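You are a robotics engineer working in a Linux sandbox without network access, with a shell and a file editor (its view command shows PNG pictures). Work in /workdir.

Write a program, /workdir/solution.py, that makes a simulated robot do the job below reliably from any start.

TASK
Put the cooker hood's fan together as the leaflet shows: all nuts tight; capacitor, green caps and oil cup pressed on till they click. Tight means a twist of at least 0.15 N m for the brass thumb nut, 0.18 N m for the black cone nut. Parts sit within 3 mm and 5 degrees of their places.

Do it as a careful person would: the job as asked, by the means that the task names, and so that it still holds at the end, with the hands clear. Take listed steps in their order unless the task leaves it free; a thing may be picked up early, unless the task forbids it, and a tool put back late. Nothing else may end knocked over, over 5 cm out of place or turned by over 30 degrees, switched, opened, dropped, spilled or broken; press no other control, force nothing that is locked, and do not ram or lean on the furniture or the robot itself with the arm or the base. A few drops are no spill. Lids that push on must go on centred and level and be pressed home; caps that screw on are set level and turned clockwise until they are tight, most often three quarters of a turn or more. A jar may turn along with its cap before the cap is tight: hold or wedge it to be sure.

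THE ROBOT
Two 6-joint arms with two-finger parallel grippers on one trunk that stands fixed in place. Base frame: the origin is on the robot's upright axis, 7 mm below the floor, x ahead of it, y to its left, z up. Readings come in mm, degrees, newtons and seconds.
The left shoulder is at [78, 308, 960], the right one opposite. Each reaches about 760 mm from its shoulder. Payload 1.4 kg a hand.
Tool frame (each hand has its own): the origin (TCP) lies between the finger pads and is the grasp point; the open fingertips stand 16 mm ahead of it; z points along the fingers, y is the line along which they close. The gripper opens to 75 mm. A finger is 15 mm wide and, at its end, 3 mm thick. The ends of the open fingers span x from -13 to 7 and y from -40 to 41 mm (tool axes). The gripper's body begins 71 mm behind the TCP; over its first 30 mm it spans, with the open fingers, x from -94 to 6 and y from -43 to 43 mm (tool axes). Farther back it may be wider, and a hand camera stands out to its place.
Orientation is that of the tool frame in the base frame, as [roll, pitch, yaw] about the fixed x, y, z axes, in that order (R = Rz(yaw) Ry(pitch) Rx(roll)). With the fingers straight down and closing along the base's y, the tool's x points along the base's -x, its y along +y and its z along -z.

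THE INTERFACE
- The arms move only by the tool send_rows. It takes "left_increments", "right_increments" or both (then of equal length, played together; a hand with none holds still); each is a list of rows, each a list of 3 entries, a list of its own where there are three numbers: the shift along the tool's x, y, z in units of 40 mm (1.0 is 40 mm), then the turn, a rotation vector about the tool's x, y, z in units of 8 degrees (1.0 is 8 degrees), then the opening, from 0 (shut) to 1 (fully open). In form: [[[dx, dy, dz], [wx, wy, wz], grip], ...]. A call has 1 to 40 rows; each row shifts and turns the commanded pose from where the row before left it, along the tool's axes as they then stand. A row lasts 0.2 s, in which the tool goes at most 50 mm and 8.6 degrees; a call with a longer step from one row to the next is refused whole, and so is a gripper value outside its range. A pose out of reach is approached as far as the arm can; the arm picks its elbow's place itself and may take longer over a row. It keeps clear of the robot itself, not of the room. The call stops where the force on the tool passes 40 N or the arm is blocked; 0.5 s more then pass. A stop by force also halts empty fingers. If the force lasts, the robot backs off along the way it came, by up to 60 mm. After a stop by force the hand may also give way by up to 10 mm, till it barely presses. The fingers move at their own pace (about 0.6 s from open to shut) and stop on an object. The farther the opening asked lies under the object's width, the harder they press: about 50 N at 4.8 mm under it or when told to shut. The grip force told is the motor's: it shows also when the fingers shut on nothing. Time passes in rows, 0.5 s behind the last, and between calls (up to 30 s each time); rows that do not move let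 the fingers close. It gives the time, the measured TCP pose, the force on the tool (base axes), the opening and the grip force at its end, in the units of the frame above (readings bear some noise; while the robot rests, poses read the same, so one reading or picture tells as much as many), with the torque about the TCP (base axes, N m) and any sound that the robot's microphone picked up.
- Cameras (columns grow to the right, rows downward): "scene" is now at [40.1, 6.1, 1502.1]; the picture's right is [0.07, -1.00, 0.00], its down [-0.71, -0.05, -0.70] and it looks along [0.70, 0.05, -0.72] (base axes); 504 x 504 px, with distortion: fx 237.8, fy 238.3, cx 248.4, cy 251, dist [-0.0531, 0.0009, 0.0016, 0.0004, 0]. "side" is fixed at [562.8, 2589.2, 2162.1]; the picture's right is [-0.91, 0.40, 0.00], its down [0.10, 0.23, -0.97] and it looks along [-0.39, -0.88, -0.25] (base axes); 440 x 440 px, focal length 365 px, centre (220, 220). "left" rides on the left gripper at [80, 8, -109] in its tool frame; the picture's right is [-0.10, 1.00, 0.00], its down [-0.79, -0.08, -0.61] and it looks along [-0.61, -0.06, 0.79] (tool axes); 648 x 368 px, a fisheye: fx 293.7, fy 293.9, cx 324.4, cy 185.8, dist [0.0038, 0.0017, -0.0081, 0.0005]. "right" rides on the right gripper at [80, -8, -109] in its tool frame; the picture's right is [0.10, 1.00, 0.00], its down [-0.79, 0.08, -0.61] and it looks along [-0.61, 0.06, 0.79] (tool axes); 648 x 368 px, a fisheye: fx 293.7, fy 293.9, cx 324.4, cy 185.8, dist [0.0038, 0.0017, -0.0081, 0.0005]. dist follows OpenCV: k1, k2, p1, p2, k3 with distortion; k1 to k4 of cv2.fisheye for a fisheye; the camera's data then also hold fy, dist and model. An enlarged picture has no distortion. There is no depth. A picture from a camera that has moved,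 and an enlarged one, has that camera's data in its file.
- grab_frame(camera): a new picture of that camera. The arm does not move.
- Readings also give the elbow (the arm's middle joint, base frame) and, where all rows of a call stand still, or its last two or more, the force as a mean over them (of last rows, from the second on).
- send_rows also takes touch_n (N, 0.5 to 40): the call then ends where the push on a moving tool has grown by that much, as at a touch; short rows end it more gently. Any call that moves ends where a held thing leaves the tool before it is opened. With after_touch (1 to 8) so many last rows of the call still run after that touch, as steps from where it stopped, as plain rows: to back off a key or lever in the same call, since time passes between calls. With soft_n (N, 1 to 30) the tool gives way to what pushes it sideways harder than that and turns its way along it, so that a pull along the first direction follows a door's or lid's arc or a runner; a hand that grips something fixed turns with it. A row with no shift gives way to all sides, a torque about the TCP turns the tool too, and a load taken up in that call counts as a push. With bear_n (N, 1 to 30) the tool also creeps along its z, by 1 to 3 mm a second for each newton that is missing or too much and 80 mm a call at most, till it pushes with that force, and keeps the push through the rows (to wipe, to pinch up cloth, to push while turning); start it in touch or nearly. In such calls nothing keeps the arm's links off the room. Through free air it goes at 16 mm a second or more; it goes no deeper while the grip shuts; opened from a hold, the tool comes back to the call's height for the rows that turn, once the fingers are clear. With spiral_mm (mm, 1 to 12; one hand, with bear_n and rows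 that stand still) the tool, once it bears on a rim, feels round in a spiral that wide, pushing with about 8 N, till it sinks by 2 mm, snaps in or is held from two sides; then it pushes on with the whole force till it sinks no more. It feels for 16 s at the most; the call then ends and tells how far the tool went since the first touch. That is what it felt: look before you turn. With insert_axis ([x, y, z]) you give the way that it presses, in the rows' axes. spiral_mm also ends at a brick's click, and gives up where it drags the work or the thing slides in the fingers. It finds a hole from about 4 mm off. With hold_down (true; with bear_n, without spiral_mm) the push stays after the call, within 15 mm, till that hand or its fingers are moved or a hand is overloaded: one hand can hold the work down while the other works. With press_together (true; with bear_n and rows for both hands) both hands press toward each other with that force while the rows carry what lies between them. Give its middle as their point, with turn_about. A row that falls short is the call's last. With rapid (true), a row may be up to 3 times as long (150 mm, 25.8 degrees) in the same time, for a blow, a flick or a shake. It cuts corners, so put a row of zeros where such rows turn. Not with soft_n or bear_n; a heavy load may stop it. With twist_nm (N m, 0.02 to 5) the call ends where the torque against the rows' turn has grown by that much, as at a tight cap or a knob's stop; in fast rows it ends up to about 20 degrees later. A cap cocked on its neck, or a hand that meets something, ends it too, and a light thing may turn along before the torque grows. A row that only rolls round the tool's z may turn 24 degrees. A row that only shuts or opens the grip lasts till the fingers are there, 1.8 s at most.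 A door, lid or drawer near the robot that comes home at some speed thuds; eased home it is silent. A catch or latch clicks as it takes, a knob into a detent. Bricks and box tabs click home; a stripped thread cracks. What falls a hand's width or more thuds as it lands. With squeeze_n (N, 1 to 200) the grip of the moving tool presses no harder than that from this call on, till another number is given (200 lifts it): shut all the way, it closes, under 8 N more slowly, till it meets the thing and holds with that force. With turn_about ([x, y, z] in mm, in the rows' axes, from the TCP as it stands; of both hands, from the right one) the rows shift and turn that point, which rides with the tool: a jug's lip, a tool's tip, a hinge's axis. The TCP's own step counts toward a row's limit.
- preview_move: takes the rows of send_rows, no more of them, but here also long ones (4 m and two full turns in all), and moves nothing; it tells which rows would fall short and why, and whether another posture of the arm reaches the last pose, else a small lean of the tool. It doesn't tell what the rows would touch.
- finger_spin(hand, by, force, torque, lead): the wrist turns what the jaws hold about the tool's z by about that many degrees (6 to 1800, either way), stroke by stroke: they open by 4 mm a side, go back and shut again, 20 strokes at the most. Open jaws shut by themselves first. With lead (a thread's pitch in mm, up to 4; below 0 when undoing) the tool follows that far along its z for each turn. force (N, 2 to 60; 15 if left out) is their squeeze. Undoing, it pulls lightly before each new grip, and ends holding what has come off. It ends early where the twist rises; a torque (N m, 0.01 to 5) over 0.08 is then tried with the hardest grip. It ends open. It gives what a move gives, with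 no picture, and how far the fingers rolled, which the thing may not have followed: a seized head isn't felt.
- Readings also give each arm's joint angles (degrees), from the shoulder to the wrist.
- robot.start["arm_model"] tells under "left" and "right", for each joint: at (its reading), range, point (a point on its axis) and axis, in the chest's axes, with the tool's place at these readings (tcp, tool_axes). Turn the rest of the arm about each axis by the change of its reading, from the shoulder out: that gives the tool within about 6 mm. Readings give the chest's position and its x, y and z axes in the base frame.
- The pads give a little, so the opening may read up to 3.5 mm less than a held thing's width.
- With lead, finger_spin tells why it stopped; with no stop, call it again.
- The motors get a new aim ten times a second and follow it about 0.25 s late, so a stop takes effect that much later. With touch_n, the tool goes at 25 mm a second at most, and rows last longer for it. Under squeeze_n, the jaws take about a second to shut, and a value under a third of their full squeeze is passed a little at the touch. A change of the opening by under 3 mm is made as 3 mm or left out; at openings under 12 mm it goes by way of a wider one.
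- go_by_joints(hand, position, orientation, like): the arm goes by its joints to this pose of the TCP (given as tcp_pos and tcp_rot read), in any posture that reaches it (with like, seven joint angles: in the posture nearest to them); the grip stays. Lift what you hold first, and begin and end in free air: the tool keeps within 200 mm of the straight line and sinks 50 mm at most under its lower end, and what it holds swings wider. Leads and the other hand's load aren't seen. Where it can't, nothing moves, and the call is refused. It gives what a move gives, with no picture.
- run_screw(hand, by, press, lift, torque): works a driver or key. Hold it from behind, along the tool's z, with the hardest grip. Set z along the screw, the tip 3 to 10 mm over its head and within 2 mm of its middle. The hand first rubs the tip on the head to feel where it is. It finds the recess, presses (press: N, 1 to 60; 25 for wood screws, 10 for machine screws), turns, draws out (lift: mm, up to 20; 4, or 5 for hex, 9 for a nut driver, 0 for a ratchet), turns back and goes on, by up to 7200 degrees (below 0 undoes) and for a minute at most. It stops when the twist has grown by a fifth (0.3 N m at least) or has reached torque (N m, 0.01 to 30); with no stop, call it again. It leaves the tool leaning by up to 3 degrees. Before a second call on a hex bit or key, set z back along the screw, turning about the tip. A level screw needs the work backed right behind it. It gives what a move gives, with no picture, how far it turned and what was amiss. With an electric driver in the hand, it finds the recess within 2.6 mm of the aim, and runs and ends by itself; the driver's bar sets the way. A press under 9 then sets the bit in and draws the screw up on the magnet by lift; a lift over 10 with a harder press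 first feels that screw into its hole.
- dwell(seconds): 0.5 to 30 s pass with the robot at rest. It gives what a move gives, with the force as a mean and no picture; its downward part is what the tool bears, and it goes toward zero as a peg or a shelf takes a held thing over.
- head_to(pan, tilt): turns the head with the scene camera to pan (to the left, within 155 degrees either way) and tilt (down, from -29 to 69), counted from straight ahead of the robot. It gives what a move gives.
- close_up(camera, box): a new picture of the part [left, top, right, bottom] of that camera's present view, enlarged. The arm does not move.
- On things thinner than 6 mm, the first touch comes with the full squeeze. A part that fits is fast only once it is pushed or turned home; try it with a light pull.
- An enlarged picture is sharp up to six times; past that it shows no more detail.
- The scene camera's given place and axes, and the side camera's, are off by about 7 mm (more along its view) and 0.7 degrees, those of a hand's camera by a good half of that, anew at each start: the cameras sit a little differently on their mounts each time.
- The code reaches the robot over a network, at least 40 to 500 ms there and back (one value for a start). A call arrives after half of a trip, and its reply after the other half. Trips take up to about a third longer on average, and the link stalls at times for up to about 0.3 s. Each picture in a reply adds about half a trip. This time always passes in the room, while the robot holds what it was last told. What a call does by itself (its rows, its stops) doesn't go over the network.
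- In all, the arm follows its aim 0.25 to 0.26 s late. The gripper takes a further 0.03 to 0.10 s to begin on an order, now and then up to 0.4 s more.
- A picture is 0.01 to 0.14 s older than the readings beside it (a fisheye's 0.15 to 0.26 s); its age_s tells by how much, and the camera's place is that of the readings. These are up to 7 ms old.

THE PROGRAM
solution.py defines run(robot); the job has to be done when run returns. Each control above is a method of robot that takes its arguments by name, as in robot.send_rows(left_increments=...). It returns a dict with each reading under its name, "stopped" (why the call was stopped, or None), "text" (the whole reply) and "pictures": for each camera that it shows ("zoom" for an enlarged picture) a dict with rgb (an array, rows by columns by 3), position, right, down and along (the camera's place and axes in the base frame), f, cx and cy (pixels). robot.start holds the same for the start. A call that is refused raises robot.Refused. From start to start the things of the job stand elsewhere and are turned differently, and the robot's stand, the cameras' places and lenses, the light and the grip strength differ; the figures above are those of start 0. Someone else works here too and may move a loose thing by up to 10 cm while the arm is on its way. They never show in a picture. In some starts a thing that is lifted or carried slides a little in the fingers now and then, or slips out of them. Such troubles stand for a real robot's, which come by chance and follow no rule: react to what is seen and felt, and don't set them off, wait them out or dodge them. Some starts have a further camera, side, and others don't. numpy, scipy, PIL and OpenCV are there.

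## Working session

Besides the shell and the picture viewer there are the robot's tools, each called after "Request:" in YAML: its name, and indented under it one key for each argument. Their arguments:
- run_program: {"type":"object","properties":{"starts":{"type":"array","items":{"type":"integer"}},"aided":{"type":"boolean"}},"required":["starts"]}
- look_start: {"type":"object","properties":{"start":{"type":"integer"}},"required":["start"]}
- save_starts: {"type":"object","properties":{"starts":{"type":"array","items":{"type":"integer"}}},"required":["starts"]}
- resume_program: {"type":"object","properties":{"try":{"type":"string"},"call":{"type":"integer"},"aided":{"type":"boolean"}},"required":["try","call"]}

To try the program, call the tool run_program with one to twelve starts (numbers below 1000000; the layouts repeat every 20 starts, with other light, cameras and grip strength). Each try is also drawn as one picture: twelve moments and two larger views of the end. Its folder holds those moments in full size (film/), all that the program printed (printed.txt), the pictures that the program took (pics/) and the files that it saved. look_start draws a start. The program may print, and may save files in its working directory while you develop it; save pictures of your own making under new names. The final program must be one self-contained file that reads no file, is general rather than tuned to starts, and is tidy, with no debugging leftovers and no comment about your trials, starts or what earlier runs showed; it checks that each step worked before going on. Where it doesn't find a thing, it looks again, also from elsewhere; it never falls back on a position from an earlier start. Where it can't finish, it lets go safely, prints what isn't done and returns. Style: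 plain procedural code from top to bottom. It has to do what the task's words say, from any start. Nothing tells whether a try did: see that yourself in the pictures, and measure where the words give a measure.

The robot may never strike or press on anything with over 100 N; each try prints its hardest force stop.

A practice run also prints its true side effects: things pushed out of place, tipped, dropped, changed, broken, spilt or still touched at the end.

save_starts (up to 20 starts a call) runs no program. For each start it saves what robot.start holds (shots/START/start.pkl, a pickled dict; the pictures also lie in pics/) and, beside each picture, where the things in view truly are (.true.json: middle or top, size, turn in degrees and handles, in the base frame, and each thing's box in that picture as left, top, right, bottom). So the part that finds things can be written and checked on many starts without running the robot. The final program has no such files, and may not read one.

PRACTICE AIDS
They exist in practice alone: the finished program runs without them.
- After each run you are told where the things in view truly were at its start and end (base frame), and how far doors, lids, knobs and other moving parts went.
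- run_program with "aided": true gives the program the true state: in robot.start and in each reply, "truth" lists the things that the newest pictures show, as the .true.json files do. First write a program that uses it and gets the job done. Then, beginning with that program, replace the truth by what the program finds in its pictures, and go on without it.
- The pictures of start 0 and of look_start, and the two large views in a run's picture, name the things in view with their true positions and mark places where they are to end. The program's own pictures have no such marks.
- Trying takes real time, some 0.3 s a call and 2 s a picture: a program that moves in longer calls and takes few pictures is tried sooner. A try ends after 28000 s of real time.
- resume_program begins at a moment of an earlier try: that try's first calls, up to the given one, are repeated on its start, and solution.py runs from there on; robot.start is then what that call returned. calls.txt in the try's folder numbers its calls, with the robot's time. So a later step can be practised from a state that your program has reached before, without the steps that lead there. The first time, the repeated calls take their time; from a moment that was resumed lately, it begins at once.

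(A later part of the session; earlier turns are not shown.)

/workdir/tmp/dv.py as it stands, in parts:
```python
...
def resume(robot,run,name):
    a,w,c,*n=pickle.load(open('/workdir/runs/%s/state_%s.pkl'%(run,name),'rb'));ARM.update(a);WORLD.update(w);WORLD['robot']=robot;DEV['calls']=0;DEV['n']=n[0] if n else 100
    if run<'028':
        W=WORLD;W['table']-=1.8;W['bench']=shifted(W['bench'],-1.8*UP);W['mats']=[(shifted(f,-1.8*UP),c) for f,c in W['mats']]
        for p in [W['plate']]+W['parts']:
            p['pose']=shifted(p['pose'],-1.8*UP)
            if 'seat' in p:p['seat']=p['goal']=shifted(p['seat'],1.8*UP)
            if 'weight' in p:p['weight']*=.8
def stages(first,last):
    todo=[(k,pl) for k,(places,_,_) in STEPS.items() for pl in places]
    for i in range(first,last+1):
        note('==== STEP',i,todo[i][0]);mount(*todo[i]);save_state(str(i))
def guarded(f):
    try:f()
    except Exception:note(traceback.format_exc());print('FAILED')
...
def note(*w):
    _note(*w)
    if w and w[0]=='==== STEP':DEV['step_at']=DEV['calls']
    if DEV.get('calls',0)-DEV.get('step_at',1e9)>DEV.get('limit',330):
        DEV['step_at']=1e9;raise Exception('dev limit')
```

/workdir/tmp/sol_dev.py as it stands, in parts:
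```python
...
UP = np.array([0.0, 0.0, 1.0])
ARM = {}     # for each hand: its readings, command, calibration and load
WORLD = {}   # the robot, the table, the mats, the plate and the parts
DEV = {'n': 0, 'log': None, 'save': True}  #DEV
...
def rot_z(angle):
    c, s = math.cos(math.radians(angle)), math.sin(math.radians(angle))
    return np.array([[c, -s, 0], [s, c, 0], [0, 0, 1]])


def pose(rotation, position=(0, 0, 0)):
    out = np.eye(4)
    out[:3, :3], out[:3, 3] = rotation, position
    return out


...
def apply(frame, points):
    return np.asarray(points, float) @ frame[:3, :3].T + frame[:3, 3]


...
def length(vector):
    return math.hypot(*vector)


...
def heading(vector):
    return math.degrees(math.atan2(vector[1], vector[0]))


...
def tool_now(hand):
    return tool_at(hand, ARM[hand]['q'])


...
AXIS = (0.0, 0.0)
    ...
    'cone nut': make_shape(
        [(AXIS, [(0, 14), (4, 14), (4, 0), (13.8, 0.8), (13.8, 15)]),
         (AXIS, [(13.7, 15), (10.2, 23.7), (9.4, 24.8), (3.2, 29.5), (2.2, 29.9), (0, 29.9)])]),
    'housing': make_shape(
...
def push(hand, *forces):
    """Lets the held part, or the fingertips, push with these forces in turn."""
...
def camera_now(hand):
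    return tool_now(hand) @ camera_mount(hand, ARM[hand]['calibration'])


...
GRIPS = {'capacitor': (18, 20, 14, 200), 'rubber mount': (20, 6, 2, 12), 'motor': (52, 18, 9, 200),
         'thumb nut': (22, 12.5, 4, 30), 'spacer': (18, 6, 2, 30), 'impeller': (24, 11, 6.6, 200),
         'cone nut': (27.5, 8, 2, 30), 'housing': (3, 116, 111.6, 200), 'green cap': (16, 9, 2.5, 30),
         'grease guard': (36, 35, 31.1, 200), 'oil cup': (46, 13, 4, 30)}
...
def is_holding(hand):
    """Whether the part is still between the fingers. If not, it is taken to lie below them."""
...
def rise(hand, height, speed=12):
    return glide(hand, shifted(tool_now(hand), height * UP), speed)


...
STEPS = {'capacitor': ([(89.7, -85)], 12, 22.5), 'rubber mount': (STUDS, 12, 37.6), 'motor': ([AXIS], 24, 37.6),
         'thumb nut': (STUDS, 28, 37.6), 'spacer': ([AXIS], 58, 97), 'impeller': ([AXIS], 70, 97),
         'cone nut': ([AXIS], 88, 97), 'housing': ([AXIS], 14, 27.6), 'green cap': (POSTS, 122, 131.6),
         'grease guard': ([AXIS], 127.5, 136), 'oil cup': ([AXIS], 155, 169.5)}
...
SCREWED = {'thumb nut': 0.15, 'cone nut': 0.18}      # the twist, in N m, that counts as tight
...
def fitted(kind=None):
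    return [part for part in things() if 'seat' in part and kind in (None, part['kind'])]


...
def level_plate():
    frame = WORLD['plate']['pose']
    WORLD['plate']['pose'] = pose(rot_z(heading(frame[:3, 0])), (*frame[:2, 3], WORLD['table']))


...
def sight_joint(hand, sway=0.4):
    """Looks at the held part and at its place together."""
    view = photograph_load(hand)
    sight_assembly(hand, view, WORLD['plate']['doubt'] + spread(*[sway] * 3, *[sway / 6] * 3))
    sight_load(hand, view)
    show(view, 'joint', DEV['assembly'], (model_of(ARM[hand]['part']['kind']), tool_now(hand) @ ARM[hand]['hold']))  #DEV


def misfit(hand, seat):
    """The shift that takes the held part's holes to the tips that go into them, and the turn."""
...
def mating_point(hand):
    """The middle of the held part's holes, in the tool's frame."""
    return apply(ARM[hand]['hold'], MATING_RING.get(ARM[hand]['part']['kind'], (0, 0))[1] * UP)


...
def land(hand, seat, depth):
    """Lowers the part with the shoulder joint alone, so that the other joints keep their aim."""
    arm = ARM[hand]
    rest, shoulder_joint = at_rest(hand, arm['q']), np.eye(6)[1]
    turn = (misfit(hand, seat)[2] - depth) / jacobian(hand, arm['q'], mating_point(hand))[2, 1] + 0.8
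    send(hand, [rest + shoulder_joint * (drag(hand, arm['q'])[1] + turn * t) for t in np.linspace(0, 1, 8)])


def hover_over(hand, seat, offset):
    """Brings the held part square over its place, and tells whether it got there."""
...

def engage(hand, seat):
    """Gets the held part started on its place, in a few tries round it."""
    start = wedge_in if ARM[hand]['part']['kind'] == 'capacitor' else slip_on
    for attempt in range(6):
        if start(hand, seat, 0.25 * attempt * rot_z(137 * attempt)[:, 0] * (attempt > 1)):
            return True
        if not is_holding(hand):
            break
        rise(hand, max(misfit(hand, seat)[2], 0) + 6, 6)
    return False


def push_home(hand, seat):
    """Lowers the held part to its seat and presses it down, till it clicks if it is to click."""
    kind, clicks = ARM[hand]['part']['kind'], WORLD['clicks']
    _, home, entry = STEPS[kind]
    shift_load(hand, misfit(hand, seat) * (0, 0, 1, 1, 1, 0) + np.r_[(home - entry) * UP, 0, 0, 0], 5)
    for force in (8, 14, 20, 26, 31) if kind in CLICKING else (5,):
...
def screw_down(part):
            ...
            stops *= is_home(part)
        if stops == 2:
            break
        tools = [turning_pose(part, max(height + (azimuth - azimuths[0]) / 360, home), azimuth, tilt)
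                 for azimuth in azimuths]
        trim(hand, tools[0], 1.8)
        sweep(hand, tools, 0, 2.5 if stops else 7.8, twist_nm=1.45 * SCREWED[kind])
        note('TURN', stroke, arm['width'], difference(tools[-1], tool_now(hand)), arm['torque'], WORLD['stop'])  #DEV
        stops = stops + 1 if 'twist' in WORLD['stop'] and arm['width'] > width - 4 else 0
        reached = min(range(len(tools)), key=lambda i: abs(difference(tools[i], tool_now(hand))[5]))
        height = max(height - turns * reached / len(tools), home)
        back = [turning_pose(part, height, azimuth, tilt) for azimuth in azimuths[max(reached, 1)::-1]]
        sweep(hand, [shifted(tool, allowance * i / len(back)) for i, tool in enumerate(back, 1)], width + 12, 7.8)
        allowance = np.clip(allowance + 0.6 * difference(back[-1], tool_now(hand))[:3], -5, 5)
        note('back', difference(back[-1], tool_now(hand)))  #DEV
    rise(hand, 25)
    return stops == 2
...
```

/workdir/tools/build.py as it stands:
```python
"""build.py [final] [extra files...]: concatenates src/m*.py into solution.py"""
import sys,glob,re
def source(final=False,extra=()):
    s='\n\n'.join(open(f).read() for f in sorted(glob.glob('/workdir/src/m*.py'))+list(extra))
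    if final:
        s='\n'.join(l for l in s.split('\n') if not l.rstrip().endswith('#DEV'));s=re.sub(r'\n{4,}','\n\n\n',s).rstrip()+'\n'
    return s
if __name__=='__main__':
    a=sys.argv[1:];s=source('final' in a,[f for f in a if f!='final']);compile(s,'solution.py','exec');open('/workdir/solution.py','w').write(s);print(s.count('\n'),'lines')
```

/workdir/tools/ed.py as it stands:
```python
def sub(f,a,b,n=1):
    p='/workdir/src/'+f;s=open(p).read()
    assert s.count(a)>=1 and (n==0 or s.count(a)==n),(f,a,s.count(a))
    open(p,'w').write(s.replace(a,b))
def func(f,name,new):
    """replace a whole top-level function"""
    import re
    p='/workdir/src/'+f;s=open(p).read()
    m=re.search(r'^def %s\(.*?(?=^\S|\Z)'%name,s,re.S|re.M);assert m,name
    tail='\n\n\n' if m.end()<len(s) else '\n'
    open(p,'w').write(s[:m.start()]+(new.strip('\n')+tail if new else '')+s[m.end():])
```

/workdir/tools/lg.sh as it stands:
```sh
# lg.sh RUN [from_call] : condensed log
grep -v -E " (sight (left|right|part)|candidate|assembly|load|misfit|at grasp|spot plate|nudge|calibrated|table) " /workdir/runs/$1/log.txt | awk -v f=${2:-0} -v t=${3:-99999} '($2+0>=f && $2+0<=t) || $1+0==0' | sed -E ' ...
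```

```bash
cd /workdir/tools && cat > /tmp/e.py <<'E'
from ed import *
sub('m2_shapes',"""[(AXIS, [(0, 14), (4, 14), (4, 0), (13.8, 0.8), (13.8, 15)]),
         (AXIS, [(13.7, 15), (10.2, 23.7), (9.4, 24.8), (3.2, 29.5), (2.2, 29.9), (0, 29.9)])]""","""[(AXIS, [(0, 14), (4, 14), (4, 0), (13.95, 0.5), (13.95, 14.9)]),
         (AXIS, [(13.85, 14.9), (10.35, 23.7), (9.55, 24.8), (3.25, 29.6), (2.25, 30), (0, 30)])]""")
sub('m8c_screw',"'twist' in WORLD","'torque grew' in WORLD")
sub('m8_handle',"'thumb nut': (22, 12.5, 4, 30)","'thumb nut': (22, 12.5, 4, 200)")
sub('m8_handle',"'cone nut': (27.5, 8, 2, 30)","'cone nut': (27.5, 8, 2, 200)")
func('m8b_seat','slip_on','''def sight_line(hand):
    """The line from the camera to the held part, along which its place is least sure, for each level mm."""
    line = apply(tool_now(hand), mating_point(hand)) - camera_now(hand)[:3, 3]
    return line / length(line[:2])


def slip_on(hand, seat, offset):
    """Lands the held part on its stud, shaft or rim, and tells whether it went on."""
    if not hover_over(hand, seat, offset):
        return False
    land(hand, seat, 5)
    sight_joint(hand, 1.2)
    error = misfit(hand, seat)
    note('LANDED', ARM[hand]['part']['kind'], DEV['n'], error, ARM[hand]['force'])  #DEV
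    return error[2] > 2.5 and length(error[:2]) < 2.5


def start_nut(hand, seat, offset):
    """Lands a nut a little short of its thread and slides it on till it drops; tells whether it did."""
    away = sight_line(hand) * (1, 1, 0)
    if not hover_over(hand, seat, offset - 0.5 * away):
        return False
    land(hand, seat, 2)
    push(hand, 2.2 * away - 2 * UP, -2 * UP)
    sight_joint(hand, 1.2)
    error = misfit(hand, seat)[:3]
    error -= sight_line(hand) * np.clip(error @ away, -2.2, 2.2)
    note('LANDED', ARM[hand]['part']['kind'], DEV['n'], misfit(hand, seat), error, ARM[hand]['force'])  #DEV
    return error[2] > 1 and length(error[:2]) < 1.5
''')
func('m8b_seat','engage','''def engage(hand, seat):
    """Gets the held part started on its place. A miss leaves it at a known height, which tells how far off it was."""
    kind, offset = ARM[hand]['part']['kind'], np.zeros(3)
    start = wedge_in if kind == 'capacitor' else start_nut if kind in SCREWED else slip_on
    for attempt in range(6):
        if start(hand, seat, offset):
            return True
        if not is_holding(hand):
            break
        sunk, line = misfit(hand, seat)[2], sight_line(hand)
        if attempt % 2 or kind == 'capacitor':
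            offset = 0.3 * attempt * rot_z(137 * attempt)[:, 0]
        else:
            offset = np.clip((0.7 - sunk) / line[2], -1.8, 1.8) * line * (1, 1, 0)
        rise(hand, max(sunk, 0) + 6, 6)
    return False
''')
E
PYTHONPATH=. python3 /tmp/e.py; cd ..; cat > tmp/x.py <<'E'
def run(robot):
    def f():
        resume(robot,'026_start0','9');level_plate();DEV['limit']=220
        for p in fitted():
            p['seat']=pose(rot_z(heading(p['seat'][:3,0])),(*p['seat'][:2,3],p['seat'][2,3] if p['kind']=='thumb nut' else STEPS[p['kind']][1]));p['home']=True
        stages(10,16)
    guarded(f)
E
python3 tools/build.py tmp/dv.py tmp/x.py
```

```text
2360 lines
Traceback (most recent call last):
  File "/tmp/e.py", line 2, in <module>
    sub('m2_shapes',"""[(AXIS, [(0, 14), (4, 14), (4, 0), (13.8, 0.8), (13.8, 15)]),
    ~~~^^^^^^^^^^^^^^^^^^^^^^^^^^^^^^^^^^^^^^^^^^^^^^^^^^^^^^^^^^^^^^^^^^^^^^^^^^^^^
             (AXIS, [(13.7, 15), (10.2, 23.7), (9.4, 24.8), (3.2, 29.5), (2.2, 29.9), (0, 29.9)])]""","""[(AXIS, [(0, 14), (4, 14), (4, 0), (13.95, 0.5), (13.95, 14.9)]),
             ^^^^^^^^^^^^^^^^^^^^^^^^^^^^^^^^^^^^^^^^^^^^^^^^^^^^^^^^^^^^^^^^^^^^^^^^^^^^^^^^^^^^^^^^^^^^^^^^^^^^^^^^^^^^^^^^^^^^^^^^^^^^^^^^^^^^^^^^^^^^^^^^^^^^^^^^^^^^^
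             (AXIS, [(13.85, 14.9), (10.35, 23.7), (9.55, 24.8), (3.25, 29.6), (2.25, 30), (0, 30)])]""")
             ^^^^^^^^^^^^^^^^^^^^^^^^^^^^^^^^^^^^^^^^^^^^^^^^^^^^^^^^^^^^^^^^^^^^^^^^^^^^^^^^^^^^^^^^^^^^
  File "/workdir/tools/ed.py", line 2, in sub
    p='/workdir/src/'+f;s=open(p).read()
                          ~~~~^^^
FileNotFoundError: [Errno 2] No such file or directory: '/workdir/src/m2_shapes'
```

```bash
cd /workdir/tools && cat ed.py; sed -i "s#p='/workdir/src/'+f;#p='/workdir/src/'+f+('' if f.endswith('.py') else '.py');#" ed.py; PYTHONPATH=. python3 /tmp/e.py; cd ..; python3 tools/build.py tmp/dv.py tmp/x.py; grep -n "def start_nut" solution.py
```

```text
def sub(f,a,b,n=1):
    p='/workdir/src/'+f;s=open(p).read()
    assert s.count(a)>=1 and (n==0 or s.count(a)==n),(f,a,s.count(a))
    open(p,'w').write(s.replace(a,b))
def func(f,name,new):
    """replace a whole top-level function"""
    import re
    p='/workdir/src/'+f;s=open(p).read()
    m=re.search(r'^def %s\(.*?(?=^\S|\Z)'%name,s,re.S|re.M);assert m,name
    tail='\n\n\n' if m.end()<len(s) else '\n'
    open(p,'w').write(s[:m.start()]+(new.strip('\n')+tail if new else '')+s[m.end():])
2385 lines
1940:def start_nut(hand, seat, offset):
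```

```bash
cd /workdir && sed -i "s#    p='/workdir/src/'+f;s=open(p).read()#    p='/workdir/src/'+f+('' if f.endswith('.py') else '.py');s=open(p).read()#" tools/ed.py; cat src/m6_calibrate.py src/m7_find.py
```

```text
# -------------------------------------------- finding the plate, calibrating

GRID_STEP = 2.0
GRID = np.stack(np.meshgrid(np.arange(80, 900, GRID_STEP), np.arange(-760, 900, GRID_STEP), indexing='ij'), axis=-1)


def from_above(view, image, height):
    """An image that lies over this view, laid out on the grid at a height."""
    scale = len(image) / len(view['rgb'])
    lens = np.diag([view['focal'] * scale, view['focal'] * scale, 1])
    lens[:2, 2] = (view['centre'] + 0.5) * scale - 0.5
    plane = np.array([[0, GRID_STEP, GRID[0, 0, 0]], [GRID_STEP, 0, GRID[0, 0, 1]], [0, 0, height], [0, 0, 1]])
    warp = lens @ invert(view['camera'])[:3] @ plane
    rows, columns = GRID.shape[:2]
    ahead = np.arange(rows)[:, None] * warp[2, 1] > -warp[2, 2] - np.arange(columns) * warp[2, 0]
    return ahead * cv2.warpPerspective(image.astype(np.float32), warp, (columns, rows),
                                       flags=cv2.INTER_LINEAR | cv2.WARP_INVERSE_MAP)


def disc(radius):
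    return cv2.getStructuringElement(cv2.MORPH_ELLIPSE, (2 * radius + 1, 2 * radius + 1))


def spot_plate(view):
    """Tries the plate's shape on each grey square of the picture."""
    eye = view['camera'][:3, 3]
    height = shoulder(view['hand'])[2] - 210
    grey = (from_above(view, likeness(view, 'grey'), height) > 0.25).astype(np.uint8)
    grey = cv2.morphologyEx(cv2.morphologyEx(grey, cv2.MORPH_CLOSE, disc(3)), cv2.MORPH_OPEN, disc(10))
    model, doubt, guesses = model_of('plate'), spread(15, 15, 15, 5, 5, 5), []
    for contour in cv2.findContours(grey, cv2.RETR_EXTERNAL, cv2.CHAIN_APPROX_SIMPLE)[0]:
        (column, row), sides, angle = cv2.minAreaRect(contour)
        if not 150 < GRID_STEP * min(sides) <= GRID_STEP * max(sides) < 330:
            continue
        middle = np.r_[GRID[0, 0] + GRID_STEP * np.array([row, column]), height]
        for yaw, skew, scale in itertools.product((0, 90, 180, 270), (-3, 0, 3), (0.9, 0.95, 1, 1.05, 1.1)):
            guess = pose(rot_z(yaw + skew - angle), eye + (middle - eye) * scale - PLATE_SLAB[2] * UP)
            guesses.append(align(view, model, guess, doubt))
    guesses.sort(key=lambda guess: -guess[1])
    fits = [fit(view, model, guess, doubt, start=guess, widths=(10, 7, 5, 4, 3, 2, 1.4, 1)) for guess, _ in guesses[:6]]
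    return max(fits, key=lambda found: found['score'], default={'score': 0.0})


def sight_plate(view, sway):
    """Fits the plate freely, from a camera whose roll is unsure by sway degrees."""
    model, expected, camera = model_of('plate'), WORLD['plate']['pose'], view['camera']
    doubt = spread(*[6 * sway] * 3, 4, 4, 4)
    guesses = [align(view, model, shifted(turned_about(expected, camera[:3, 3], rotation_of(camera[:3, 2] * roll)),
                                          camera[:3, 2] * depth), doubt)
               for roll in np.arange(1 - sway, sway, 2) for depth in np.arange(2 - sway, sway, 3) * 4]
    guesses.sort(key=lambda guess: -guess[1])
    fits = [fit(view, model, guess, spread(20, 20, 20, 5, 5, 5), start=guess, widths=(8, 5, 3.5, 2.5, 1.5, 1)[first:])
            for guess, _ in guesses[:3] for first in (0, 3)]
    return max(fits, key=lambda found: found['score'])


def adjust_calibration(sights):
    """Solves for both arms' errors and the plate's place from all sights of the plate."""
    hands = list(SIDE)
    plate, middle = WORLD['plate']['pose'], pose(np.eye(3), SHAPES['plate']['centre'])
    values = np.r_[np.ravel([ARM[hand]['calibration'] for hand in hands]), plate[:3, 3], heading(plate[:3, 0])]
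    guess = np.r_[np.ravel([CALIBRATION_GUESS] * 2), values[48:]]
    trust = np.diag(1 / np.square(np.r_[np.ravel([CALIBRATION_SIGMA] * 2), [500] * 4]))

    def miss(values, hand, q, seen):
        calibration = values[:48].reshape(2, 4, 6)[hands.index(hand)]
        camera = true_tool(hand, calibration, q) @ camera_mount(hand, calibration)
        error = difference(camera @ seen @ middle, pose(rot_z(values[51]), values[48:51]) @ middle)
        return error / (0.4, 0.4, 0.4, 0.09, 0.09, 0.09)

    for turn in range(4):
        firmness, pull = trust.copy(), trust @ (guess - values)
        for sight in sights:
            error = miss(values, *sight)
            used = np.r_[24 * hands.index(sight[0]) + np.arange(24), 48:52]
            slopes = np.zeros((6, 52))
            slopes[:, used] = np.array([miss(values + step, *sight) - error for step in 0.05 * np.eye(52)[used]]).T * 20
            weight = 1 / (1 + error @ error / 30) if turn > 1 else 1
            firmness += weight * slopes.T @ slopes
            pull -= weight * slopes.T @ error
        values = values + np.linalg.solve(firmness, pull)
    DEV['cal'] = np.array([length(miss(values, *sight)) for sight in sights]), np.sqrt(np.linalg.inv(firmness).diagonal())[[12, 13, 14, 36, 37, 38]]  #DEV
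    for hand, calibration in zip(hands, values[:48].reshape(2, 4, 6)):
        ARM[hand]['calibration'] = calibration
    WORLD['plate']['pose'] = pose(rot_z(values[51]), values[48:51])
    WORLD['table'] = values[50]


def swing_to(hand, q):
    """A move high over the table, for when nothing is known of what stands on it."""
    follow(hand, paced(hand, [ARM[hand]['q'], np.array(q, float)], 42))


def first_sight_of_plate():
    for slew, wrist, hand in itertools.product((30, 8, 52, -15), (68, 55, 82), SIDE):
        swing_to(OTHER[hand], HOME)
        swing_to(hand, [slew, -15, 100, wrist, 90, 0])
        view = take_view(hand, FISHEYE_CENTRE, 184)
        found = spot_plate(view)
        note('spot plate', hand, view['n'], found['score'])  #DEV
        if found['score'] > 0.55:
            show(view, 'first', (model_of('plate'), found['pose']))  #DEV
            WORLD['plate']['pose'] = found['pose']
            return hand, view['q'], invert(view['camera']) @ found['pose']
    raise RuntimeError('the back plate was not found')


def is_lofty(hand, q):
    """Whether the hand stays over the tallest part, short of the leaflet and away from the other hand."""
    corners = apply(tool_at(hand, q), np.vstack([BODY_CORNERS, (0, 0, FINGER_TIP)]))
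    return (corners[:, 2].min() > WORLD['table'] + 175 and corners[:, 0].max() < WORLD['plate']['pose'][0, 3] + 60
            and corners[:, 0].min() > 110 and -110 < (SIDE[hand] * corners[:, 1]).min()
            and np.abs(corners[:, 1]).max() < 540)


def calibrate():
    """Looks at the plate from many postures to learn where the hands and cameras really are."""
    sights = [first_sight_of_plate()]
    adjust_calibration(sights)
    for hand in (sights[0][0], OTHER[sights[0][0]]):
        swing_to(OTHER[hand], HOME)
        visited = []
        for _ in range(18):
            known = sum(sight[0] == hand for sight in sights)
            if known == 11:
                break
            options = viewpoints(hand, apply(WORLD['plate']['pose'], 35 * UP), 290, 520, 120, 28 if known > 1 else 5)
            options.sort(key=lambda q: -min([length((q - old) * (2, 1, 1, 1, 1.3, 0.8)) for old in visited],
                                            default=-abs(q[5]) - abs(q[4] - 90)))
            goal = next((q for q in options if q[2] > 48 and is_lofty(hand, q)
                         and tool_at(hand, (q + ARM[hand]['q']) / 2)[2, 3] > WORLD['table'] + 190), None)
            if goal is None:
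                continue
            visited.append(goal)
            swing_to(hand, goal)
            view = photograph(hand, apply(WORLD['plate']['pose'], 45 * UP), 165 if known > 1 else 210)
            found = sight_plate(view, 7 if known == 0 else 5 if known < 4 else 3)
            note('sight', hand, view['n'], found['score'], goal, difference(found['pose'], WORLD['plate']['pose']))  #DEV
            show(view, 'sight %.2f' % found['score'], (model_of('plate'), found['pose']))  #DEV
            if found['score'] > 0.5:
                sights.append((hand, view['q'], invert(view['camera']) @ found['pose']))
                adjust_calibration(sights)
        if known < 6:
            raise RuntimeError('the %s arm could not be calibrated' % hand)
    DEV['sights'] = sights  #DEV
    note('calibrated', *DEV['cal'], '\n', ARM['left']['calibration'].ravel(), '\n', ARM['right']['calibration'].ravel(), WORLD['plate']['pose'][:3, 3])  #DEV
# ------------------------------------------------------------ finding parts

# For each kind: how many there are, its colour, and the height and radius of its coloured patch.
LOOKS = {'housing': (1, 'slate', 100, 78), 'motor': (1, 'blue', 20, 26), 'impeller': (1, 'grey', 15, 62),
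         'grease guard': (1, 'grey', 14, 52), 'oil cup': (1, 'brown', 15, 23), 'capacitor': (1, 'grey', 9, 18),
         'cone nut': (1, 'black', 13, 14), 'spacer': (1, 'white', 8, 9), 'thumb nut': (3, 'brass', 11, 11),
         'rubber mount': (3, 'red', 7, 10), 'green cap': (3, 'green', 9, 8)}
BIG_KINDS = ('housing', 'motor', 'impeller', 'grease guard')
YAW_PERIOD = {'housing': 360, 'motor': 120, 'capacitor': 180}    # all other parts are round
TWO_ENDED = ('rubber mount', 'spacer')


def share_of(views, colour, *heights):
    """For each cell of the grid, the share of the views that see this colour there."""
    total, weights = 0, 1e-7
    for view in views:
        eye, image = view['camera'][:3, 3], likeness(view, colour)
        nearness = 1 / (np.square(GRID[:, :1, 0] - eye[0]) + np.square(GRID[:1, :, 1] - eye[1]) + 200 ** 2)
        total += nearness * np.min([from_above(view, image, height) for height in heights], axis=0)
        weights += nearness * from_above(view, view['free'][::2, ::2], heights[0])
    return total / weights


def span_of(values, least):
    """The range that these coordinates of a filled rectangle cover."""
    edges = np.arange(values.min() - 4, values.max() + 5)
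    counts = np.convolve(np.histogram(values, edges)[0], np.ones(3), 'same')
    full = np.flatnonzero(counts > least * np.percentile(counts, 80))
    return edges[full[0]] + 0.5, edges[full[-1]] + 0.5


def map_table(views):
    """Finds the mats, the table's near edge and the foot of the leaflet."""
    table = WORLD['table']
    cells = np.dstack([GRID, np.full(GRID.shape[:2], table)])
    wood = share_of(views, 'wood', table)
    patches = []
    for colour in ('yellow', 'orange'):
        mask = share_of(views, colour, table + MAT_HEIGHT, table + 3) > 0.15 + 0.5 * wood
        _, labels, stats, _ = cv2.connectedComponentsWithStats(cv2.morphologyEx(np.uint8(mask), cv2.MORPH_OPEN, disc(2)))
        if len(stats) < 2:
            raise RuntimeError('the %s mat was not found' % colour)
        patches.append(cells[labels == 1 + stats[1:, cv2.CC_STAT_AREA].argmax()])
    yaw = (cv2.minAreaRect(np.vstack(patches)[:, :2].astype(np.float32))[2] + 45) % 90 - 45
    bench = pose(rot_z(yaw), WORLD['plate']['pose'][:3, 3])
    spans = np.array([[span_of(values, 0.23) for values in apply(invert(bench), patch).T[:2]] for patch in patches])
    WORLD['mats'] = [(bench @ pose(np.eye(3), np.r_[span.mean(axis=1), 0]), np.r_[np.ptp(span, axis=1) / 2, MAT_HEIGHT])
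                     for span in spans]
    right, left = spans[:, 1].min(), spans[:, 1].max()
    depth, across, _ = apply(invert(bench), cells[wood > 0.35]).T
    edge = span_of(depth[(depth < 0) & (np.abs(across) < 140)], 0.4)[0]
    depth, across, _ = apply(invert(bench), cells[share_of(views, 'grey', table) > 0.35]).T
    feet = [np.percentile(np.r_[depth[(depth > 160) & (np.abs(across - y) < 20)], 330], 3) for y in (-80, 0, 80)]
    foot = np.polyfit((-80, 0, 80), feet, 1)
    ends = span_of(np.r_[across[(np.abs(depth - np.polyval(foot, across) - 35) < 20) & (np.abs(across) < 260)], 0], 0.5)
    leaflet = [(np.polyval(foot, y) + 0.2 * z, y, z) for y in np.linspace(*ends, 24) for z in range(0, 280, 15)]
    sides = [(x, y, z) for x in range(-300, 300, 20) for y in (left + 240, right - 270) for z in range(0, 100, 20)]
    WORLD.update(bench=bench, edge=edge, foot=foot, right=right, left=left, walls=apply(bench, leaflet + sides))
    note('table', yaw, spans.ravel(), WORLD['mats'][0][1], WORLD['mats'][1][1], edge, foot, np.array(ends))  #DEV


def on_bench(point, inset):
    """Whether a point lies in the working area, by this much."""
    depth, across, _ = apply(invert(WORLD['bench']), point)
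    far = np.polyval(WORLD['foot'], across) - 8 if abs(across) < 270 else WORLD['foot'][1] + 90
    return (WORLD['edge'] + inset < depth < far - inset
            and WORLD['right'] - 170 + inset < across < WORLD['left'] + 170 - inset)


def levels_near(point, radius):
    """The heights of the table, the mats or the plate within a radius of a point."""
    points = point + radius * np.vstack([circle(2, 1), np.zeros(3)])
    heights = np.zeros(len(points))
    for frame, corner in slabs():
        heights[(np.abs(apply(invert(frame), points)) < corner)[:, :2].all(axis=1)] = corner[2]
    return WORLD['table'] + np.unique(heights)


def resting_turns(kind, leaning):
    """The ways in which a part may stand or lie, and also lean if it is at a mat's edge."""
    if kind in BIG_KINDS:
        yaws = [rot_z(yaw) for yaw in range(0, YAW_PERIOD.get(kind, 1), 6)]
        return yaws + [rot_z(yaw) @ rot_x(7) @ rot_z(-yaw) for yaw in range(0, 360, 60) if leaning]
    if kind == 'capacitor':
        return [rot_z(yaw) @ rot_x(tilt) for yaw in range(0, 180, 10) for tilt in (0, 90)]
    rings = [(0, 360), (90, 22.5), (180, 360)] + [(28, 45), (152, 45)] * leaning
    return [rot_z(yaw) @ rot_x(tilt) for tilt, step in rings for yaw in np.arange(0, 360, step)
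            if tilt < 90 or kind not in TWO_ENDED or tilt + yaw / 180 < 91]


def resting_height(kind, turn):
    """How high a part's middle is over what it rests on."""
    return -((SHAPES[kind]['skin'] - SHAPES[kind]['centre']) @ turn[2]).min()


def locate(view, kind, middle, sway, blockers):
    """Finds how a part lies whose middle is within some sway mm of this point."""
    model, centre, eye = model_of(kind), SHAPES[kind]['centre'], view['camera'][:3, 3]
    size = SHAPES[kind]['size'] * view['focal'] / length(middle - eye)
    widths = [width for width in (7, 5, 3.5, 2.5, 1.7, 1.2, 1) if width < max(2, size / 12)]
    levels = levels_near(middle, SHAPES[kind]['size'] + sway)
    lean = 4 if kind in BIG_KINDS else 12
    cases = [(level, False, spread(sway, sway, 1, 0.6, 0.6, 12)) for level in levels]
    cases.append((levels[0], True, spread(sway, sway, 3, lean, lean, 12)))
    fits = []
    for level, leaning, doubt in cases:
        guesses = []
        for turn in resting_turns(kind, leaning):
            point = eye + (middle - eye) * (level + resting_height(kind, turn) - eye[2]) / (middle - eye)[2]
            guesses.append(align(view, model, pose(turn, point - turn @ centre), doubt, blockers))
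        for guess, _ in sorted(guesses, key=lambda guess: -guess[1])[:4]:
            found = fit(view, model, guess, doubt, blockers, guess, widths)
            beneath = levels_near(apply(found['pose'], centre), SHAPES[kind]['girth'] + 3 if leaning else 2)
            likely = len(beneath) > 1 if leaning else level in beneath
            fits.append((found['support'] * (0.92 if leaning else 1) * (1 if likely else 0.7), found))
    return max(fits, key=lambda item: item[0])[1]


def clear_views(views, point, radius, blockers):
    """The views that show a ball in space best, the nearest first."""
    ball = point + radius * np.vstack([np.eye(3), -np.eye(3)[:2], np.zeros(3)])

    def cost(view):
        hidden = ~is_free(view, project(view, ball))
        for shape, at in blockers:
            hidden |= hidden_by(shape, at, ball, view['camera'][:3, 3])
        return length(point - view['camera'][:3, 3]) + 150 * hidden.sum()

    return sorted([view for view in views if is_free(view, project(view, ball)).sum() > 2], key=cost)


def is_taken(point):
    """Whether a known part lies there."""
    return any(length((point - middle_of(part))[:2]) < LOOKS[part['kind']][3] + 4
               or np.hypot(*(apply(pose_of(part), SHAPES[part['kind']]['skin']) - point).T[:2]).min() < 9.5 * (part['kind'] == 'motor')
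               for part in things(WORLD['plate']))


def candidates(views, kind):
    """Places where a patch of this kind's colour and size shows, the clearest first."""
    _, colour, height, radius = LOOKS[kind]
    share = share_of(views, colour, WORLD['table'] + 6 + height).astype(np.float32)
    kernels = [disc(round(radius * scale / GRID_STEP)) for scale in (1, 1.8)]
    inner, outer = [cv2.filter2D(share, -1, kernel / kernel.sum()) for kernel in kernels]
    evidence = inner - (1.2 if colour == 'grey' else 1) * outer
    peaks = np.argwhere((evidence > 0.07) & (evidence >= cv2.dilate(evidence, np.ones((radius + 1,) * 2, np.uint8))))
    places = [(evidence[tuple(cell)], np.r_[GRID[tuple(cell)], WORLD['table'] + 6 + height]) for cell in peaks]
    places.sort(key=lambda place: -place[0])
    return [(strength, point) for strength, point in places if on_bench(point, 0) and not is_taken(point)]


def examine(views, kind, point):
    """Fits a part at a candidate's place in the best view, and scores it in the next ones too."""
    blockers = [(SHAPES[thing['kind']], pose_of(thing)) for thing in things() if thing['kind'] in BIG_KINDS]
    views = clear_views(views, point, LOOKS[kind][3], blockers)[:3]
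    if not views:
        return None, 0.0
    middle = np.r_[point[:2], WORLD['table'] + 8 + SHAPES[kind]['centre'][2]] if kind in BIG_KINDS else point
    found = locate(views[0], kind, middle, 3 + LOOKS[kind][3] / 6, blockers)
    scores = [found['score']]
    for view in views[1:]:
        found = fit(view, model_of(kind), found['pose'], found['doubt'] + spread(1.5, 1.5, 1.5, 1, 1, 1), blockers,
                    widths=(2.5, 1.5, 1))
        scores.append(found['score'])
    for view in views:
        view.pop('gradients', None)
    DEV['examined'] = views[-1], scores  #DEV
    return {'kind': kind, 'pose': found['pose']}, np.mean(scores)


def find_parts(views, kind):
    """Adds the parts of a kind that are not yet known and that these views show."""
    missing = LOOKS[kind][0] - sum(part['kind'] == kind for part in WORLD['parts'])
    if not missing:
        return
    finds = []
    for strength, point in candidates(views, kind)[:missing + 2]:
        part, score = examine(views, kind, point)
        note('candidate', kind, point.round(), strength, score, part and tilt_of(part['pose']))  #DEV
        if score > 0.42 and score + strength > 0.6:
            finds.append((score + strength, part))
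    for _, part in sorted(finds, key=lambda find: -find[0]):
        if missing and not is_taken(part['pose'][:3, 3]):
            WORLD['parts'].append(part)
            missing -= 1


def survey(hands):
    """Pictures of the table on these hands' sides, from high above."""
    plate, views = WORLD['plate']['pose'][:3, 3], []
    for hand in hands:
        park()
        ends = [-SIDE[hand] * heading(point - shoulder(hand)) for point in (plate, (400, plate[1] + SIDE[hand] * 500, 0))]
        for reach, count in (((-25, 112, 82), 3), ((10, 75, 82), 4), ((38, 44, 82), 4)):
            for slew in np.linspace(*ends, count):
                swing_to(hand, [slew, *reach, 90, 0])
                views.append(take_view(hand, (FISHEYE_CENTRE[0], 0), 150))
            ends.reverse()
    return views


def take_stock(views):
    for kind in LOOKS:
        find_parts(views, kind)


def go_and_look(hand, point, distance, *but):
    """Brings the hand's camera to a clear view of a point, from about this far."""
    points, blockers = obstacles(), blockers_for(hand, *but)
    ball = point + 12 * np.vstack([np.eye(3), -np.eye(3)[:2]])

    def cost(q):
        eye = (tool_at(hand, q) @ CAMERA_MOUNT[hand])[:3, 3]
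        hidden = sum(hidden_by(shape, at, ball, eye).sum() for shape, at in blockers)
        return length(eye - point) + 60 * hidden + 2 * abs(angle_between(eye - point, UP) - 38) + 0.3 * abs(q[5])

    options = [q for q in viewpoints(hand, point, distance, distance + 170, 40)
               if clearance(tool_at(hand, q), 75, points) > 24]
    return any(travel(hand, q) for q in sorted(options, key=cost)[:3])


def read_label(view, frame):
    """Turns a lying capacitor's frame so that its top is the end that the print lies nearer to."""
    face = np.sign(frame[2, 1])
    x, z = np.meshgrid(*[np.arange(-14.5, 14.6, 0.25)] * 2)
    pixels = project(view, apply(frame, np.dstack([x, np.full(x.shape, 9 * face), z + 17])))
    image = cv2.remap(view['rgb'].mean(axis=2), pixels.astype(np.float32), None, cv2.INTER_LINEAR)
    ink = cv2.morphologyEx(cv2.GaussianBlur(image, (0, 0), 1.5), cv2.MORPH_TOPHAT, disc(9))
    ink = ink > 0.5 * np.percentile(ink, 97)
    offset = np.array([x[ink].mean(), z[ink].mean()])
    note('label', offset, ink.mean())  #DEV
    quarter = round(math.degrees(math.atan2(*offset)) / 90)
    return frame @ turned_about(np.eye(4), SHAPES['capacitor']['centre'], rot_y(90 * quarter))


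def inspect(part):
    """Takes a close look at how a loose part lies, and tells whether it is still there."""
    kind, middle = part['kind'], middle_of(part)
    size = SHAPES[kind]['size']
    hand = min(SIDE, key=lambda hand: reach_to(hand, part))
    go_and_look(hand, middle, 150 + 1.5 * size, part)
    view, blockers = photograph(hand, middle, 1.1 * size + 22), blockers_for(hand, part)
    found = locate(view, kind, middle, 5, blockers)
    if kind == 'capacitor' and abs(found['pose'][2, 1]) > 0.7:
        frame = read_label(view, found['pose'])
        found = fit(view, model_of(kind), frame, found['doubt'] + spread(1, 1, 0.5, 1, 1, 1), blockers, frame, (7, 4, 2, 1))
    note('inspect', kind, hand, view['n'], found['score'], tilt_of(found['pose']), middle_of({'kind': kind, 'pose': found['pose']}) - middle)  #DEV
    show(view, 'inspect %.2f' % found['score'], (model_of(kind), found['pose'], blockers))  #DEV
    part['pose'], part['doubt'] = found['pose'], found['doubt']
    if found['score'] > 0.5:
        return True
    look_again(hand, part)
    return False


def look_again(hand, part):
    """Forgets where a part was, and looks for it round that place."""
    middle = middle_of(part)
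    WORLD['parts'] = [other for other in WORLD['parts'] if other is not part]
    views = []
    for offset in (-50, 0, 50):
        point = np.array([middle[0], middle[1] + offset, WORLD['table']])
        go_and_look(hand, point, 330)
        views.append(photograph(hand, point, 190))
    take_stock(views)
```

Request:
resume_program:
  try: "026_start0"
  call: 722

```text
start 0: the program ran to its end; ended at 1828 s after 391 calls; force stops 0; side effects: none; picture: runs/033_start0/film.png
truly, at the start (base frame, mm): fan back plate middle [544.0, 72.0, 812.0], turned -88.0 degrees; fan motor middle [473.0, -179.0, 794.0], turned -84.0 degrees; rubber mount middle [342.0, 222.0, 753.0], turned -1.0 degrees; rubber mount middle [308.0, 516.0, 753.0], turned 102.0 degrees; rubber mount middle [396.0, 344.0, 763.0], turned 98.0 degrees; white shaft spacer middle [420.0, -320.0, 763.0], turned -28.0 degrees; fan impeller middle [618.0, -148.0, 778.0], turned 107.0 degrees; fan housing middle [526.0, 424.0, 818.0], turned -84.0 degrees; grease guard middle [686.0, -360.0, 778.0], turned -135.0 degrees; brass thumb nut middle [357.0, 481.0, 766.0], turned -172.0 degrees; brass thumb nut middle [444.0, 562.0, 756.0], turned -107.0 degrees; brass thumb nut middle [380.0, 442.0, 766.0], turned 92.0 degrees; black cone nut middle [416.0, -430.0, 767.0], turned -109.0 degrees; green push cap middle [408.0, 195.0, 755.0], turned 5.0 degrees; green push cap middle [638.0, 298.0, 766.0], turned -145.0 degrees; green push cap middle [320.0, 377.0, 756.0], turned 121.0 degrees
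truly, at the end (base frame, mm): fan back plate middle [459.0, 41.0, 812.0], turned -84.0 degrees; fan motor middle [474.0, 42.0, 808.0], turned -85.0 degrees; rubber mount middle [422.0, 91.0, 765.0], turned -28.0 degrees; rubber mount middle [433.0, -16.0, 765.0], turned 55.0 degrees; white shaft spacer middle [458.0, 41.0, 811.0], turned 39.0 degrees; fan impeller middle [458.0, 41.0, 838.0], turned 116.0 degrees; fan housing middle [456.0, 41.0, 820.0], turned -84.0 degrees; grease guard middle [456.0, 42.0, 894.0], turned -106.0 degrees; brass thumb nut middle [520.0, 47.0, 790.0], turned 149.0 degrees; brass thumb nut middle [434.0, -16.0, 790.0], turned 154.0 degrees; brass thumb nut middle [422.0, 91.0, 790.0], turned -48.0 degrees; black cone nut middle [459.0, 41.0, 850.0], turned -4.0 degrees; green push cap middle [483.0, 138.0, 877.0], turned 85.0 degrees; green push cap middle [359.0, 30.0, 877.0], turned -174.0 degrees; green push cap middle [503.0, -49.0, 877.0], turned 107.0 degrees; brown oil cup middle [456.0, 42.0, 915.0], turned 169.0 degrees
```

```bash
cd /workdir; sh tools/lg.sh 033_start0 | grep -v -E " (back|residual|STATE|lined up) " | cut -c1-150
```

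```text
1103 0 ==== STEP 10 cone nut
1109 2 inspect cone nut right 234 0.63 26.72 [2.34 -2.23 2.24]
1109 2 PLAN cone nut (14, 'right', (240, 24, 0), -120) {'left': 1, 'right': 6} 1.76
1109 2 PICK right cone nut (240, 24, 0) [432.55 -422.03 754.79]
1127 15 closed cone nut 26.9 27.5
1158 39 LANDED cone nut 244 [0.27 0.02 1.58 2.35 -3.82 -0. ] [0.11 -0.13 1.72] [-2. -2.1 1.2]
1163 44 SEAT cone nut 246 0.72 [0.11 -0.44 95.83] 0.18
1163 44 STROKE left 15 496 328
1174 48 SEAT cone nut 248 0.64 [0.29 -0.74 96.09] 2.94
1177 50 SEAT cone nut 249 0.69 [-0.07 -0.12 95.66] 0.19
1188 54 TURN 0 26.8 [1.17 1.05 -1.26 0.15 0.18 -0.72] [0.14 0.2 -0.01] 
1203 57 TURN 1 26.0 [0.61 0.18 -0.55 0.08 0.32 -0.69] [0.1 0.19 -0.02] 
1218 59 TURN 2 25.5 [1.12 1.14 0.38 -0.31 0.29 -0.45] [0.2 0.08 0.04] 
1233 61 TURN 3 26.5 [1.2 1.48 0.85 -0.09 0.03 -0.63] [-0.01 -0.02 0.02] 
1240 63 SEAT cone nut 250 0.66 [-0.03 0.45 93.44] 0.64
1249 65 TURN 4 26.7 [-1.33 -0.76 -0.16 -0.29 0.42 -0.8 ] [-0.01 0.02 0.09] 
1264 67 TURN 5 25.4 [-0.92 -0.91 1.62 -0.22 0.27 -0.96] [-0.07 0.11 -0.04] 
1278 69 TURN 6 26.1 [-1.13 -1.38 -1.04 -0.56 0.41 -0.89] [0.13 0.19 0.01] 
1292 71 TURN 7 26.8 [-0.89 -0.26 1.48 -0.27 0.22 -0.88] [0.1 0.1 0.03] 
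1298 73 SEAT cone nut 251 0.65 [0.12 0.56 91.2 ] 0.64
1306 74 TURN 8 26.1 [0.13 0.67 -0.72 -0.24 0.22 -0.91] [0.09 0.16 0.01] 
1319 76 TURN 9 25.5 [0.09 0.8 0.17 -0.06 0.11 -0.87] [-0.17 0.09 0.05] 
1333 78 TURN 10 26.7 [-0.98 -1. 0.22 -0.69 0.4 -0.68] [-0.09 -0.12 0.04] 
1346 80 TURN 11 26.6 [0.22 0.87 0.3 -0.09 0.25 -0.71] [-0.07 0.02 -0.03] 
1353 82 SEAT cone nut 252 0.67 [-0.04 0.7 88.92] 1.17
1361 83 REPLY left ['stopped in row 27 (left hand): the torque grew by the amount asked; the commanded pose is now the measured one']
1362 84 TURN 12 25.6 [-1.24 -1.69 -0.94 -0.32 -0.04 -2.67] [-0.02 0.11 0.01] stopped in row 27 (left hand): the torque grew by the amount asked; the c
1369 86 SEAT cone nut 253 0.65 [0.01 0.64 88.42] 0.56
1371 87 REPLY left ['stopped in row 6 (left hand): the torque grew by the amount asked; the commanded pose is now the measured one']
1372 88 TURN 13 26.4 [1.12 3.93 -0.95 -0.53 -0.2 -166.5 ] [0.04 0.17 0.07] stopped in row 6 (left hand): the torque grew by the amount asked; the comm
1375 90 SEAT cone nut 254 0.67 [-0. 0.67 88.39] 0.53
1377 91 ==== STEP 11 housing
1382 93 inspect housing left 255 0.69 0.36 [1.35 -1.74 2.21]
1382 93 PLAN housing (23, 'left', (75, 24, 1), 0) {'left': 9, 'right': 12} 9.9
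1382 93 PICK left housing (75, 24, 1) [537.6 427.79 758.42]
1401 105 closed housing 2.7 3
1404 107 weight 1.87 [-0.03 -0.32 -1.42 -0.06 -0.29 0.21] [0. -0.33 -0.19 -0.05 -0.33 0.12]
1406 108 weight 2.78 [-0.06 -0.38 0.11 -0.1 -0.32 0.24] [0. -0.33 -0.19 -0.05 -0.33 0.12]
1432 127 LANDED housing 265 [0.91 -0.44 13.88 -0.89 -0.59 0.15] [-2.7 2.3 -3.5]
1436 129 bear 5 [-1.6 -1. 4.9] [1.39 -0.84 16.27 -0.89 -0.37 0.18] 2.5
1442 134 SEAT housing 267 0.61 [-0.29 -0.41 11.8 ] 0.29
1442 134 ==== STEP 12 green cap
1447 136 inspect green cap left 268 0.74 0.37 [0.69 -0.33 0.47]
1447 136 PLAN green cap (53, 'left', (315, 36, 0), -285) {'left': 33, 'right': 22} 13.93
1447 136 PICK left green cap (315, 36, 0) [329.5 379.73 747.38]
1461 145 closed green cap 14.7 16
1478 157 LANDED green cap 276 [-0.09 -0.34 7.42 -1.51 -0.96 0. ] [-6.2 4.8 1.4]
1482 159 bear 8 [-2.1 2.1 8.9] [0.7 -2.23 9.17 -1. -0.08 0. ] 14.7
1484 160 bear 14 [-3.2 2.5 16.9] [2.11 -3.92 11.35 -1.53 -0.46 0. ] 14.7
1485 161 REPLY left ['heard: snap']
1485 161 bear 20 [-2.9 2.6 21.8] [4.23 -6.58 17.04 -2.43 -1.34 0.01] 14.7
1490 166 SEAT green cap 278 0.82 [94.15 34.78 122.45] 0.49
1490 166 ==== STEP 13 green cap
1496 168 inspect green cap left 279 0.84 89.77 [-0.8 -0.38 3.08]
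1496 168 PLAN green cap None {'left': 10, 'right': 42} 16.45
1496 168 PICK left green cap (180, 108, 0) [416.19 207.62 755.97]
1512 177 closed green cap 14.7 16
1515 179 SET DOWN left [379.44 474.35 764.81] 90.0
1533 188 inspect green cap left 284 0.8 89.47 [-0.2 -0.69 0.02]
1533 188 PLAN green cap (89, 'left', (165, 54, 0), -90) {'left': 10, 'right': 42} 18.79
1533 188 PICK left green cap (165, 54, 0) [378.71 468.61 766.38]
1549 197 closed green cap 15.1 16
1551 199 SET DOWN left [381.04 483.2 756.96] 0.0
1570 208 inspect green cap left 289 0.83 0.28 [1.56 -0.98 -0.01]
1570 208 PLAN green cap (10, 'left', (30, 12, 0), 45) {'left': 10, 'right': 42} 20.8
1570 208 PICK left green cap (30, 12, 0) [381.74 481.63 757.93]
1586 219 closed green cap 15.0 16
1613 241 LANDED green cap 299 [-0.49 0.18 8.34 -0.86 -1.91 -0.01] [-2.5 0.9 0.9]
1616 243 bear 8 [0.4 0. 10.5] [-0.31 -0.38 9.32 -0.22 -0.31 -0. ] 15.0
1618 244 REPLY left ['heard: snap']
1618 244 bear 14 [1.2 -0.2 18. ] [-0.4 -1.03 10.92 -0.45 -0.38 -0. ] 15.0
1623 249 SEAT green cap 301 0.87 [-93.88 34.43 123.02] 0.76
1623 249 ==== STEP 14 green cap
1627 251 inspect green cap left 302 0.91 179.93 [1.61 -0.43 1.29]
1627 251 PLAN green cap None {'left': 9, 'right': 9} 23.84
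1627 251 PICK left green cap (180, -138, 0) [646.96 302.74 775.09]
1644 262 inspect green cap left 305 0.86 0.25 [3.51 -0.66 0.12]
1644 262 PLAN green cap (33, 'left', (0, 30, 0), 60) {'left': 9, 'right': 9} 25.87
1644 262 PICK left green cap (0, 30, 0) [647.92 302.6 758.13]
1661 273 closed green cap 14.9 16
1690 296 LANDED green cap 315 [1.36 -0.61 6.84 -1.53 -1.5 -0. ] [-2.1 0.7 2. ]
1694 298 bear 8 [-0.1 -0.4 10.3] [0.92 -1.92 7.89 -0.34 0.04 -0. ] 14.9
1695 299 bear 14 [-1.2 0.8 16.7] [2.48 -2.65 8.93 -0.67 -0.29 -0. ] 14.9
1697 300 REPLY left ['heard: snap']
1697 300 bear 20 [-0.1 1.3 20.9] [4.87 -6.01 14.62 -1.58 -0.93 -0.01] 14.9
1702 305 SEAT green cap 317 0.92 [-0.34 -100.23 123.18] 0.18
1702 305 ==== STEP 15 grease guard
1711 308 inspect grease guard right 318 0.7 0.29 [2.22 0.65 2.63]
1711 308 PLAN grease guard (35, 'right', (0, 42, 0), 120) {'left': 3, 'right': 9} 28.92
1711 308 PICK right grease guard (0, 42, 0) [698.09 -354.55 758.25]
1731 321 closed grease guard 34.8 36
1734 323 weight 1.9 [0.04 -1.9 1.46 -1.42 -0.04 -0.07] [0. -0.44 -0.27 -0.7 -0.01 -0.02]
1736 324 weight 1.48 [0.03 -0.41 1.24 0.24 0.07 0.04] [0. -0.44 -0.27 -0.7 -0.01 -0.02]
1763 346 LANDED grease guard 329 [0.75 0.07 8.06 0.28 0.12 -0. ] [-0.6 -1.8 0.1]
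1767 348 bear 5 [0.3 0.3 5.5] [2.55 -2.17 9.08 0.12 0.22 -0. ] 34.7
1771 353 SEAT grease guard 331 0.6 [-1.62 -0.6 127.77] 0.27
1771 353 ==== STEP 16 oil cup
1777 355 inspect oil cup right 332 0.83 0.3 [2.29 0.03 1.66]
1777 355 PLAN oil cup (29, 'right', (0, 30, 0), 120) {'left': 10, 'right': 23} 33.4
1777 355 PICK right oil cup (0, 30, 0) [551.04 -383.64 758.22]
1796 368 closed oil cup 44.8 46
1815 382 LANDED oil cup 341 [0.04 -0.33 11.59 1.4 -1.22 -0.01] [-0.8 -1.2 0.5]
1819 384 bear 8 [0.8 -1.1 10.3] [1.45 0.23 14.46 0.06 0.22 -0. ] 44.8
1821 385 bear 14 [0.4 0.2 19.7] [3.69 0.67 16.51 0.28 -0.08 -0. ] 44.8
1822 386 REPLY right ['heard: snap']
1822 386 bear 20 [-1.2 -1.8 22.4] [6.65 2.12 21.69 0.77 -0.79 -0. ] 44.8
1827 391 SEAT oil cup 343 0.77 [-0.97 -0.53 155.06] 0.25
```

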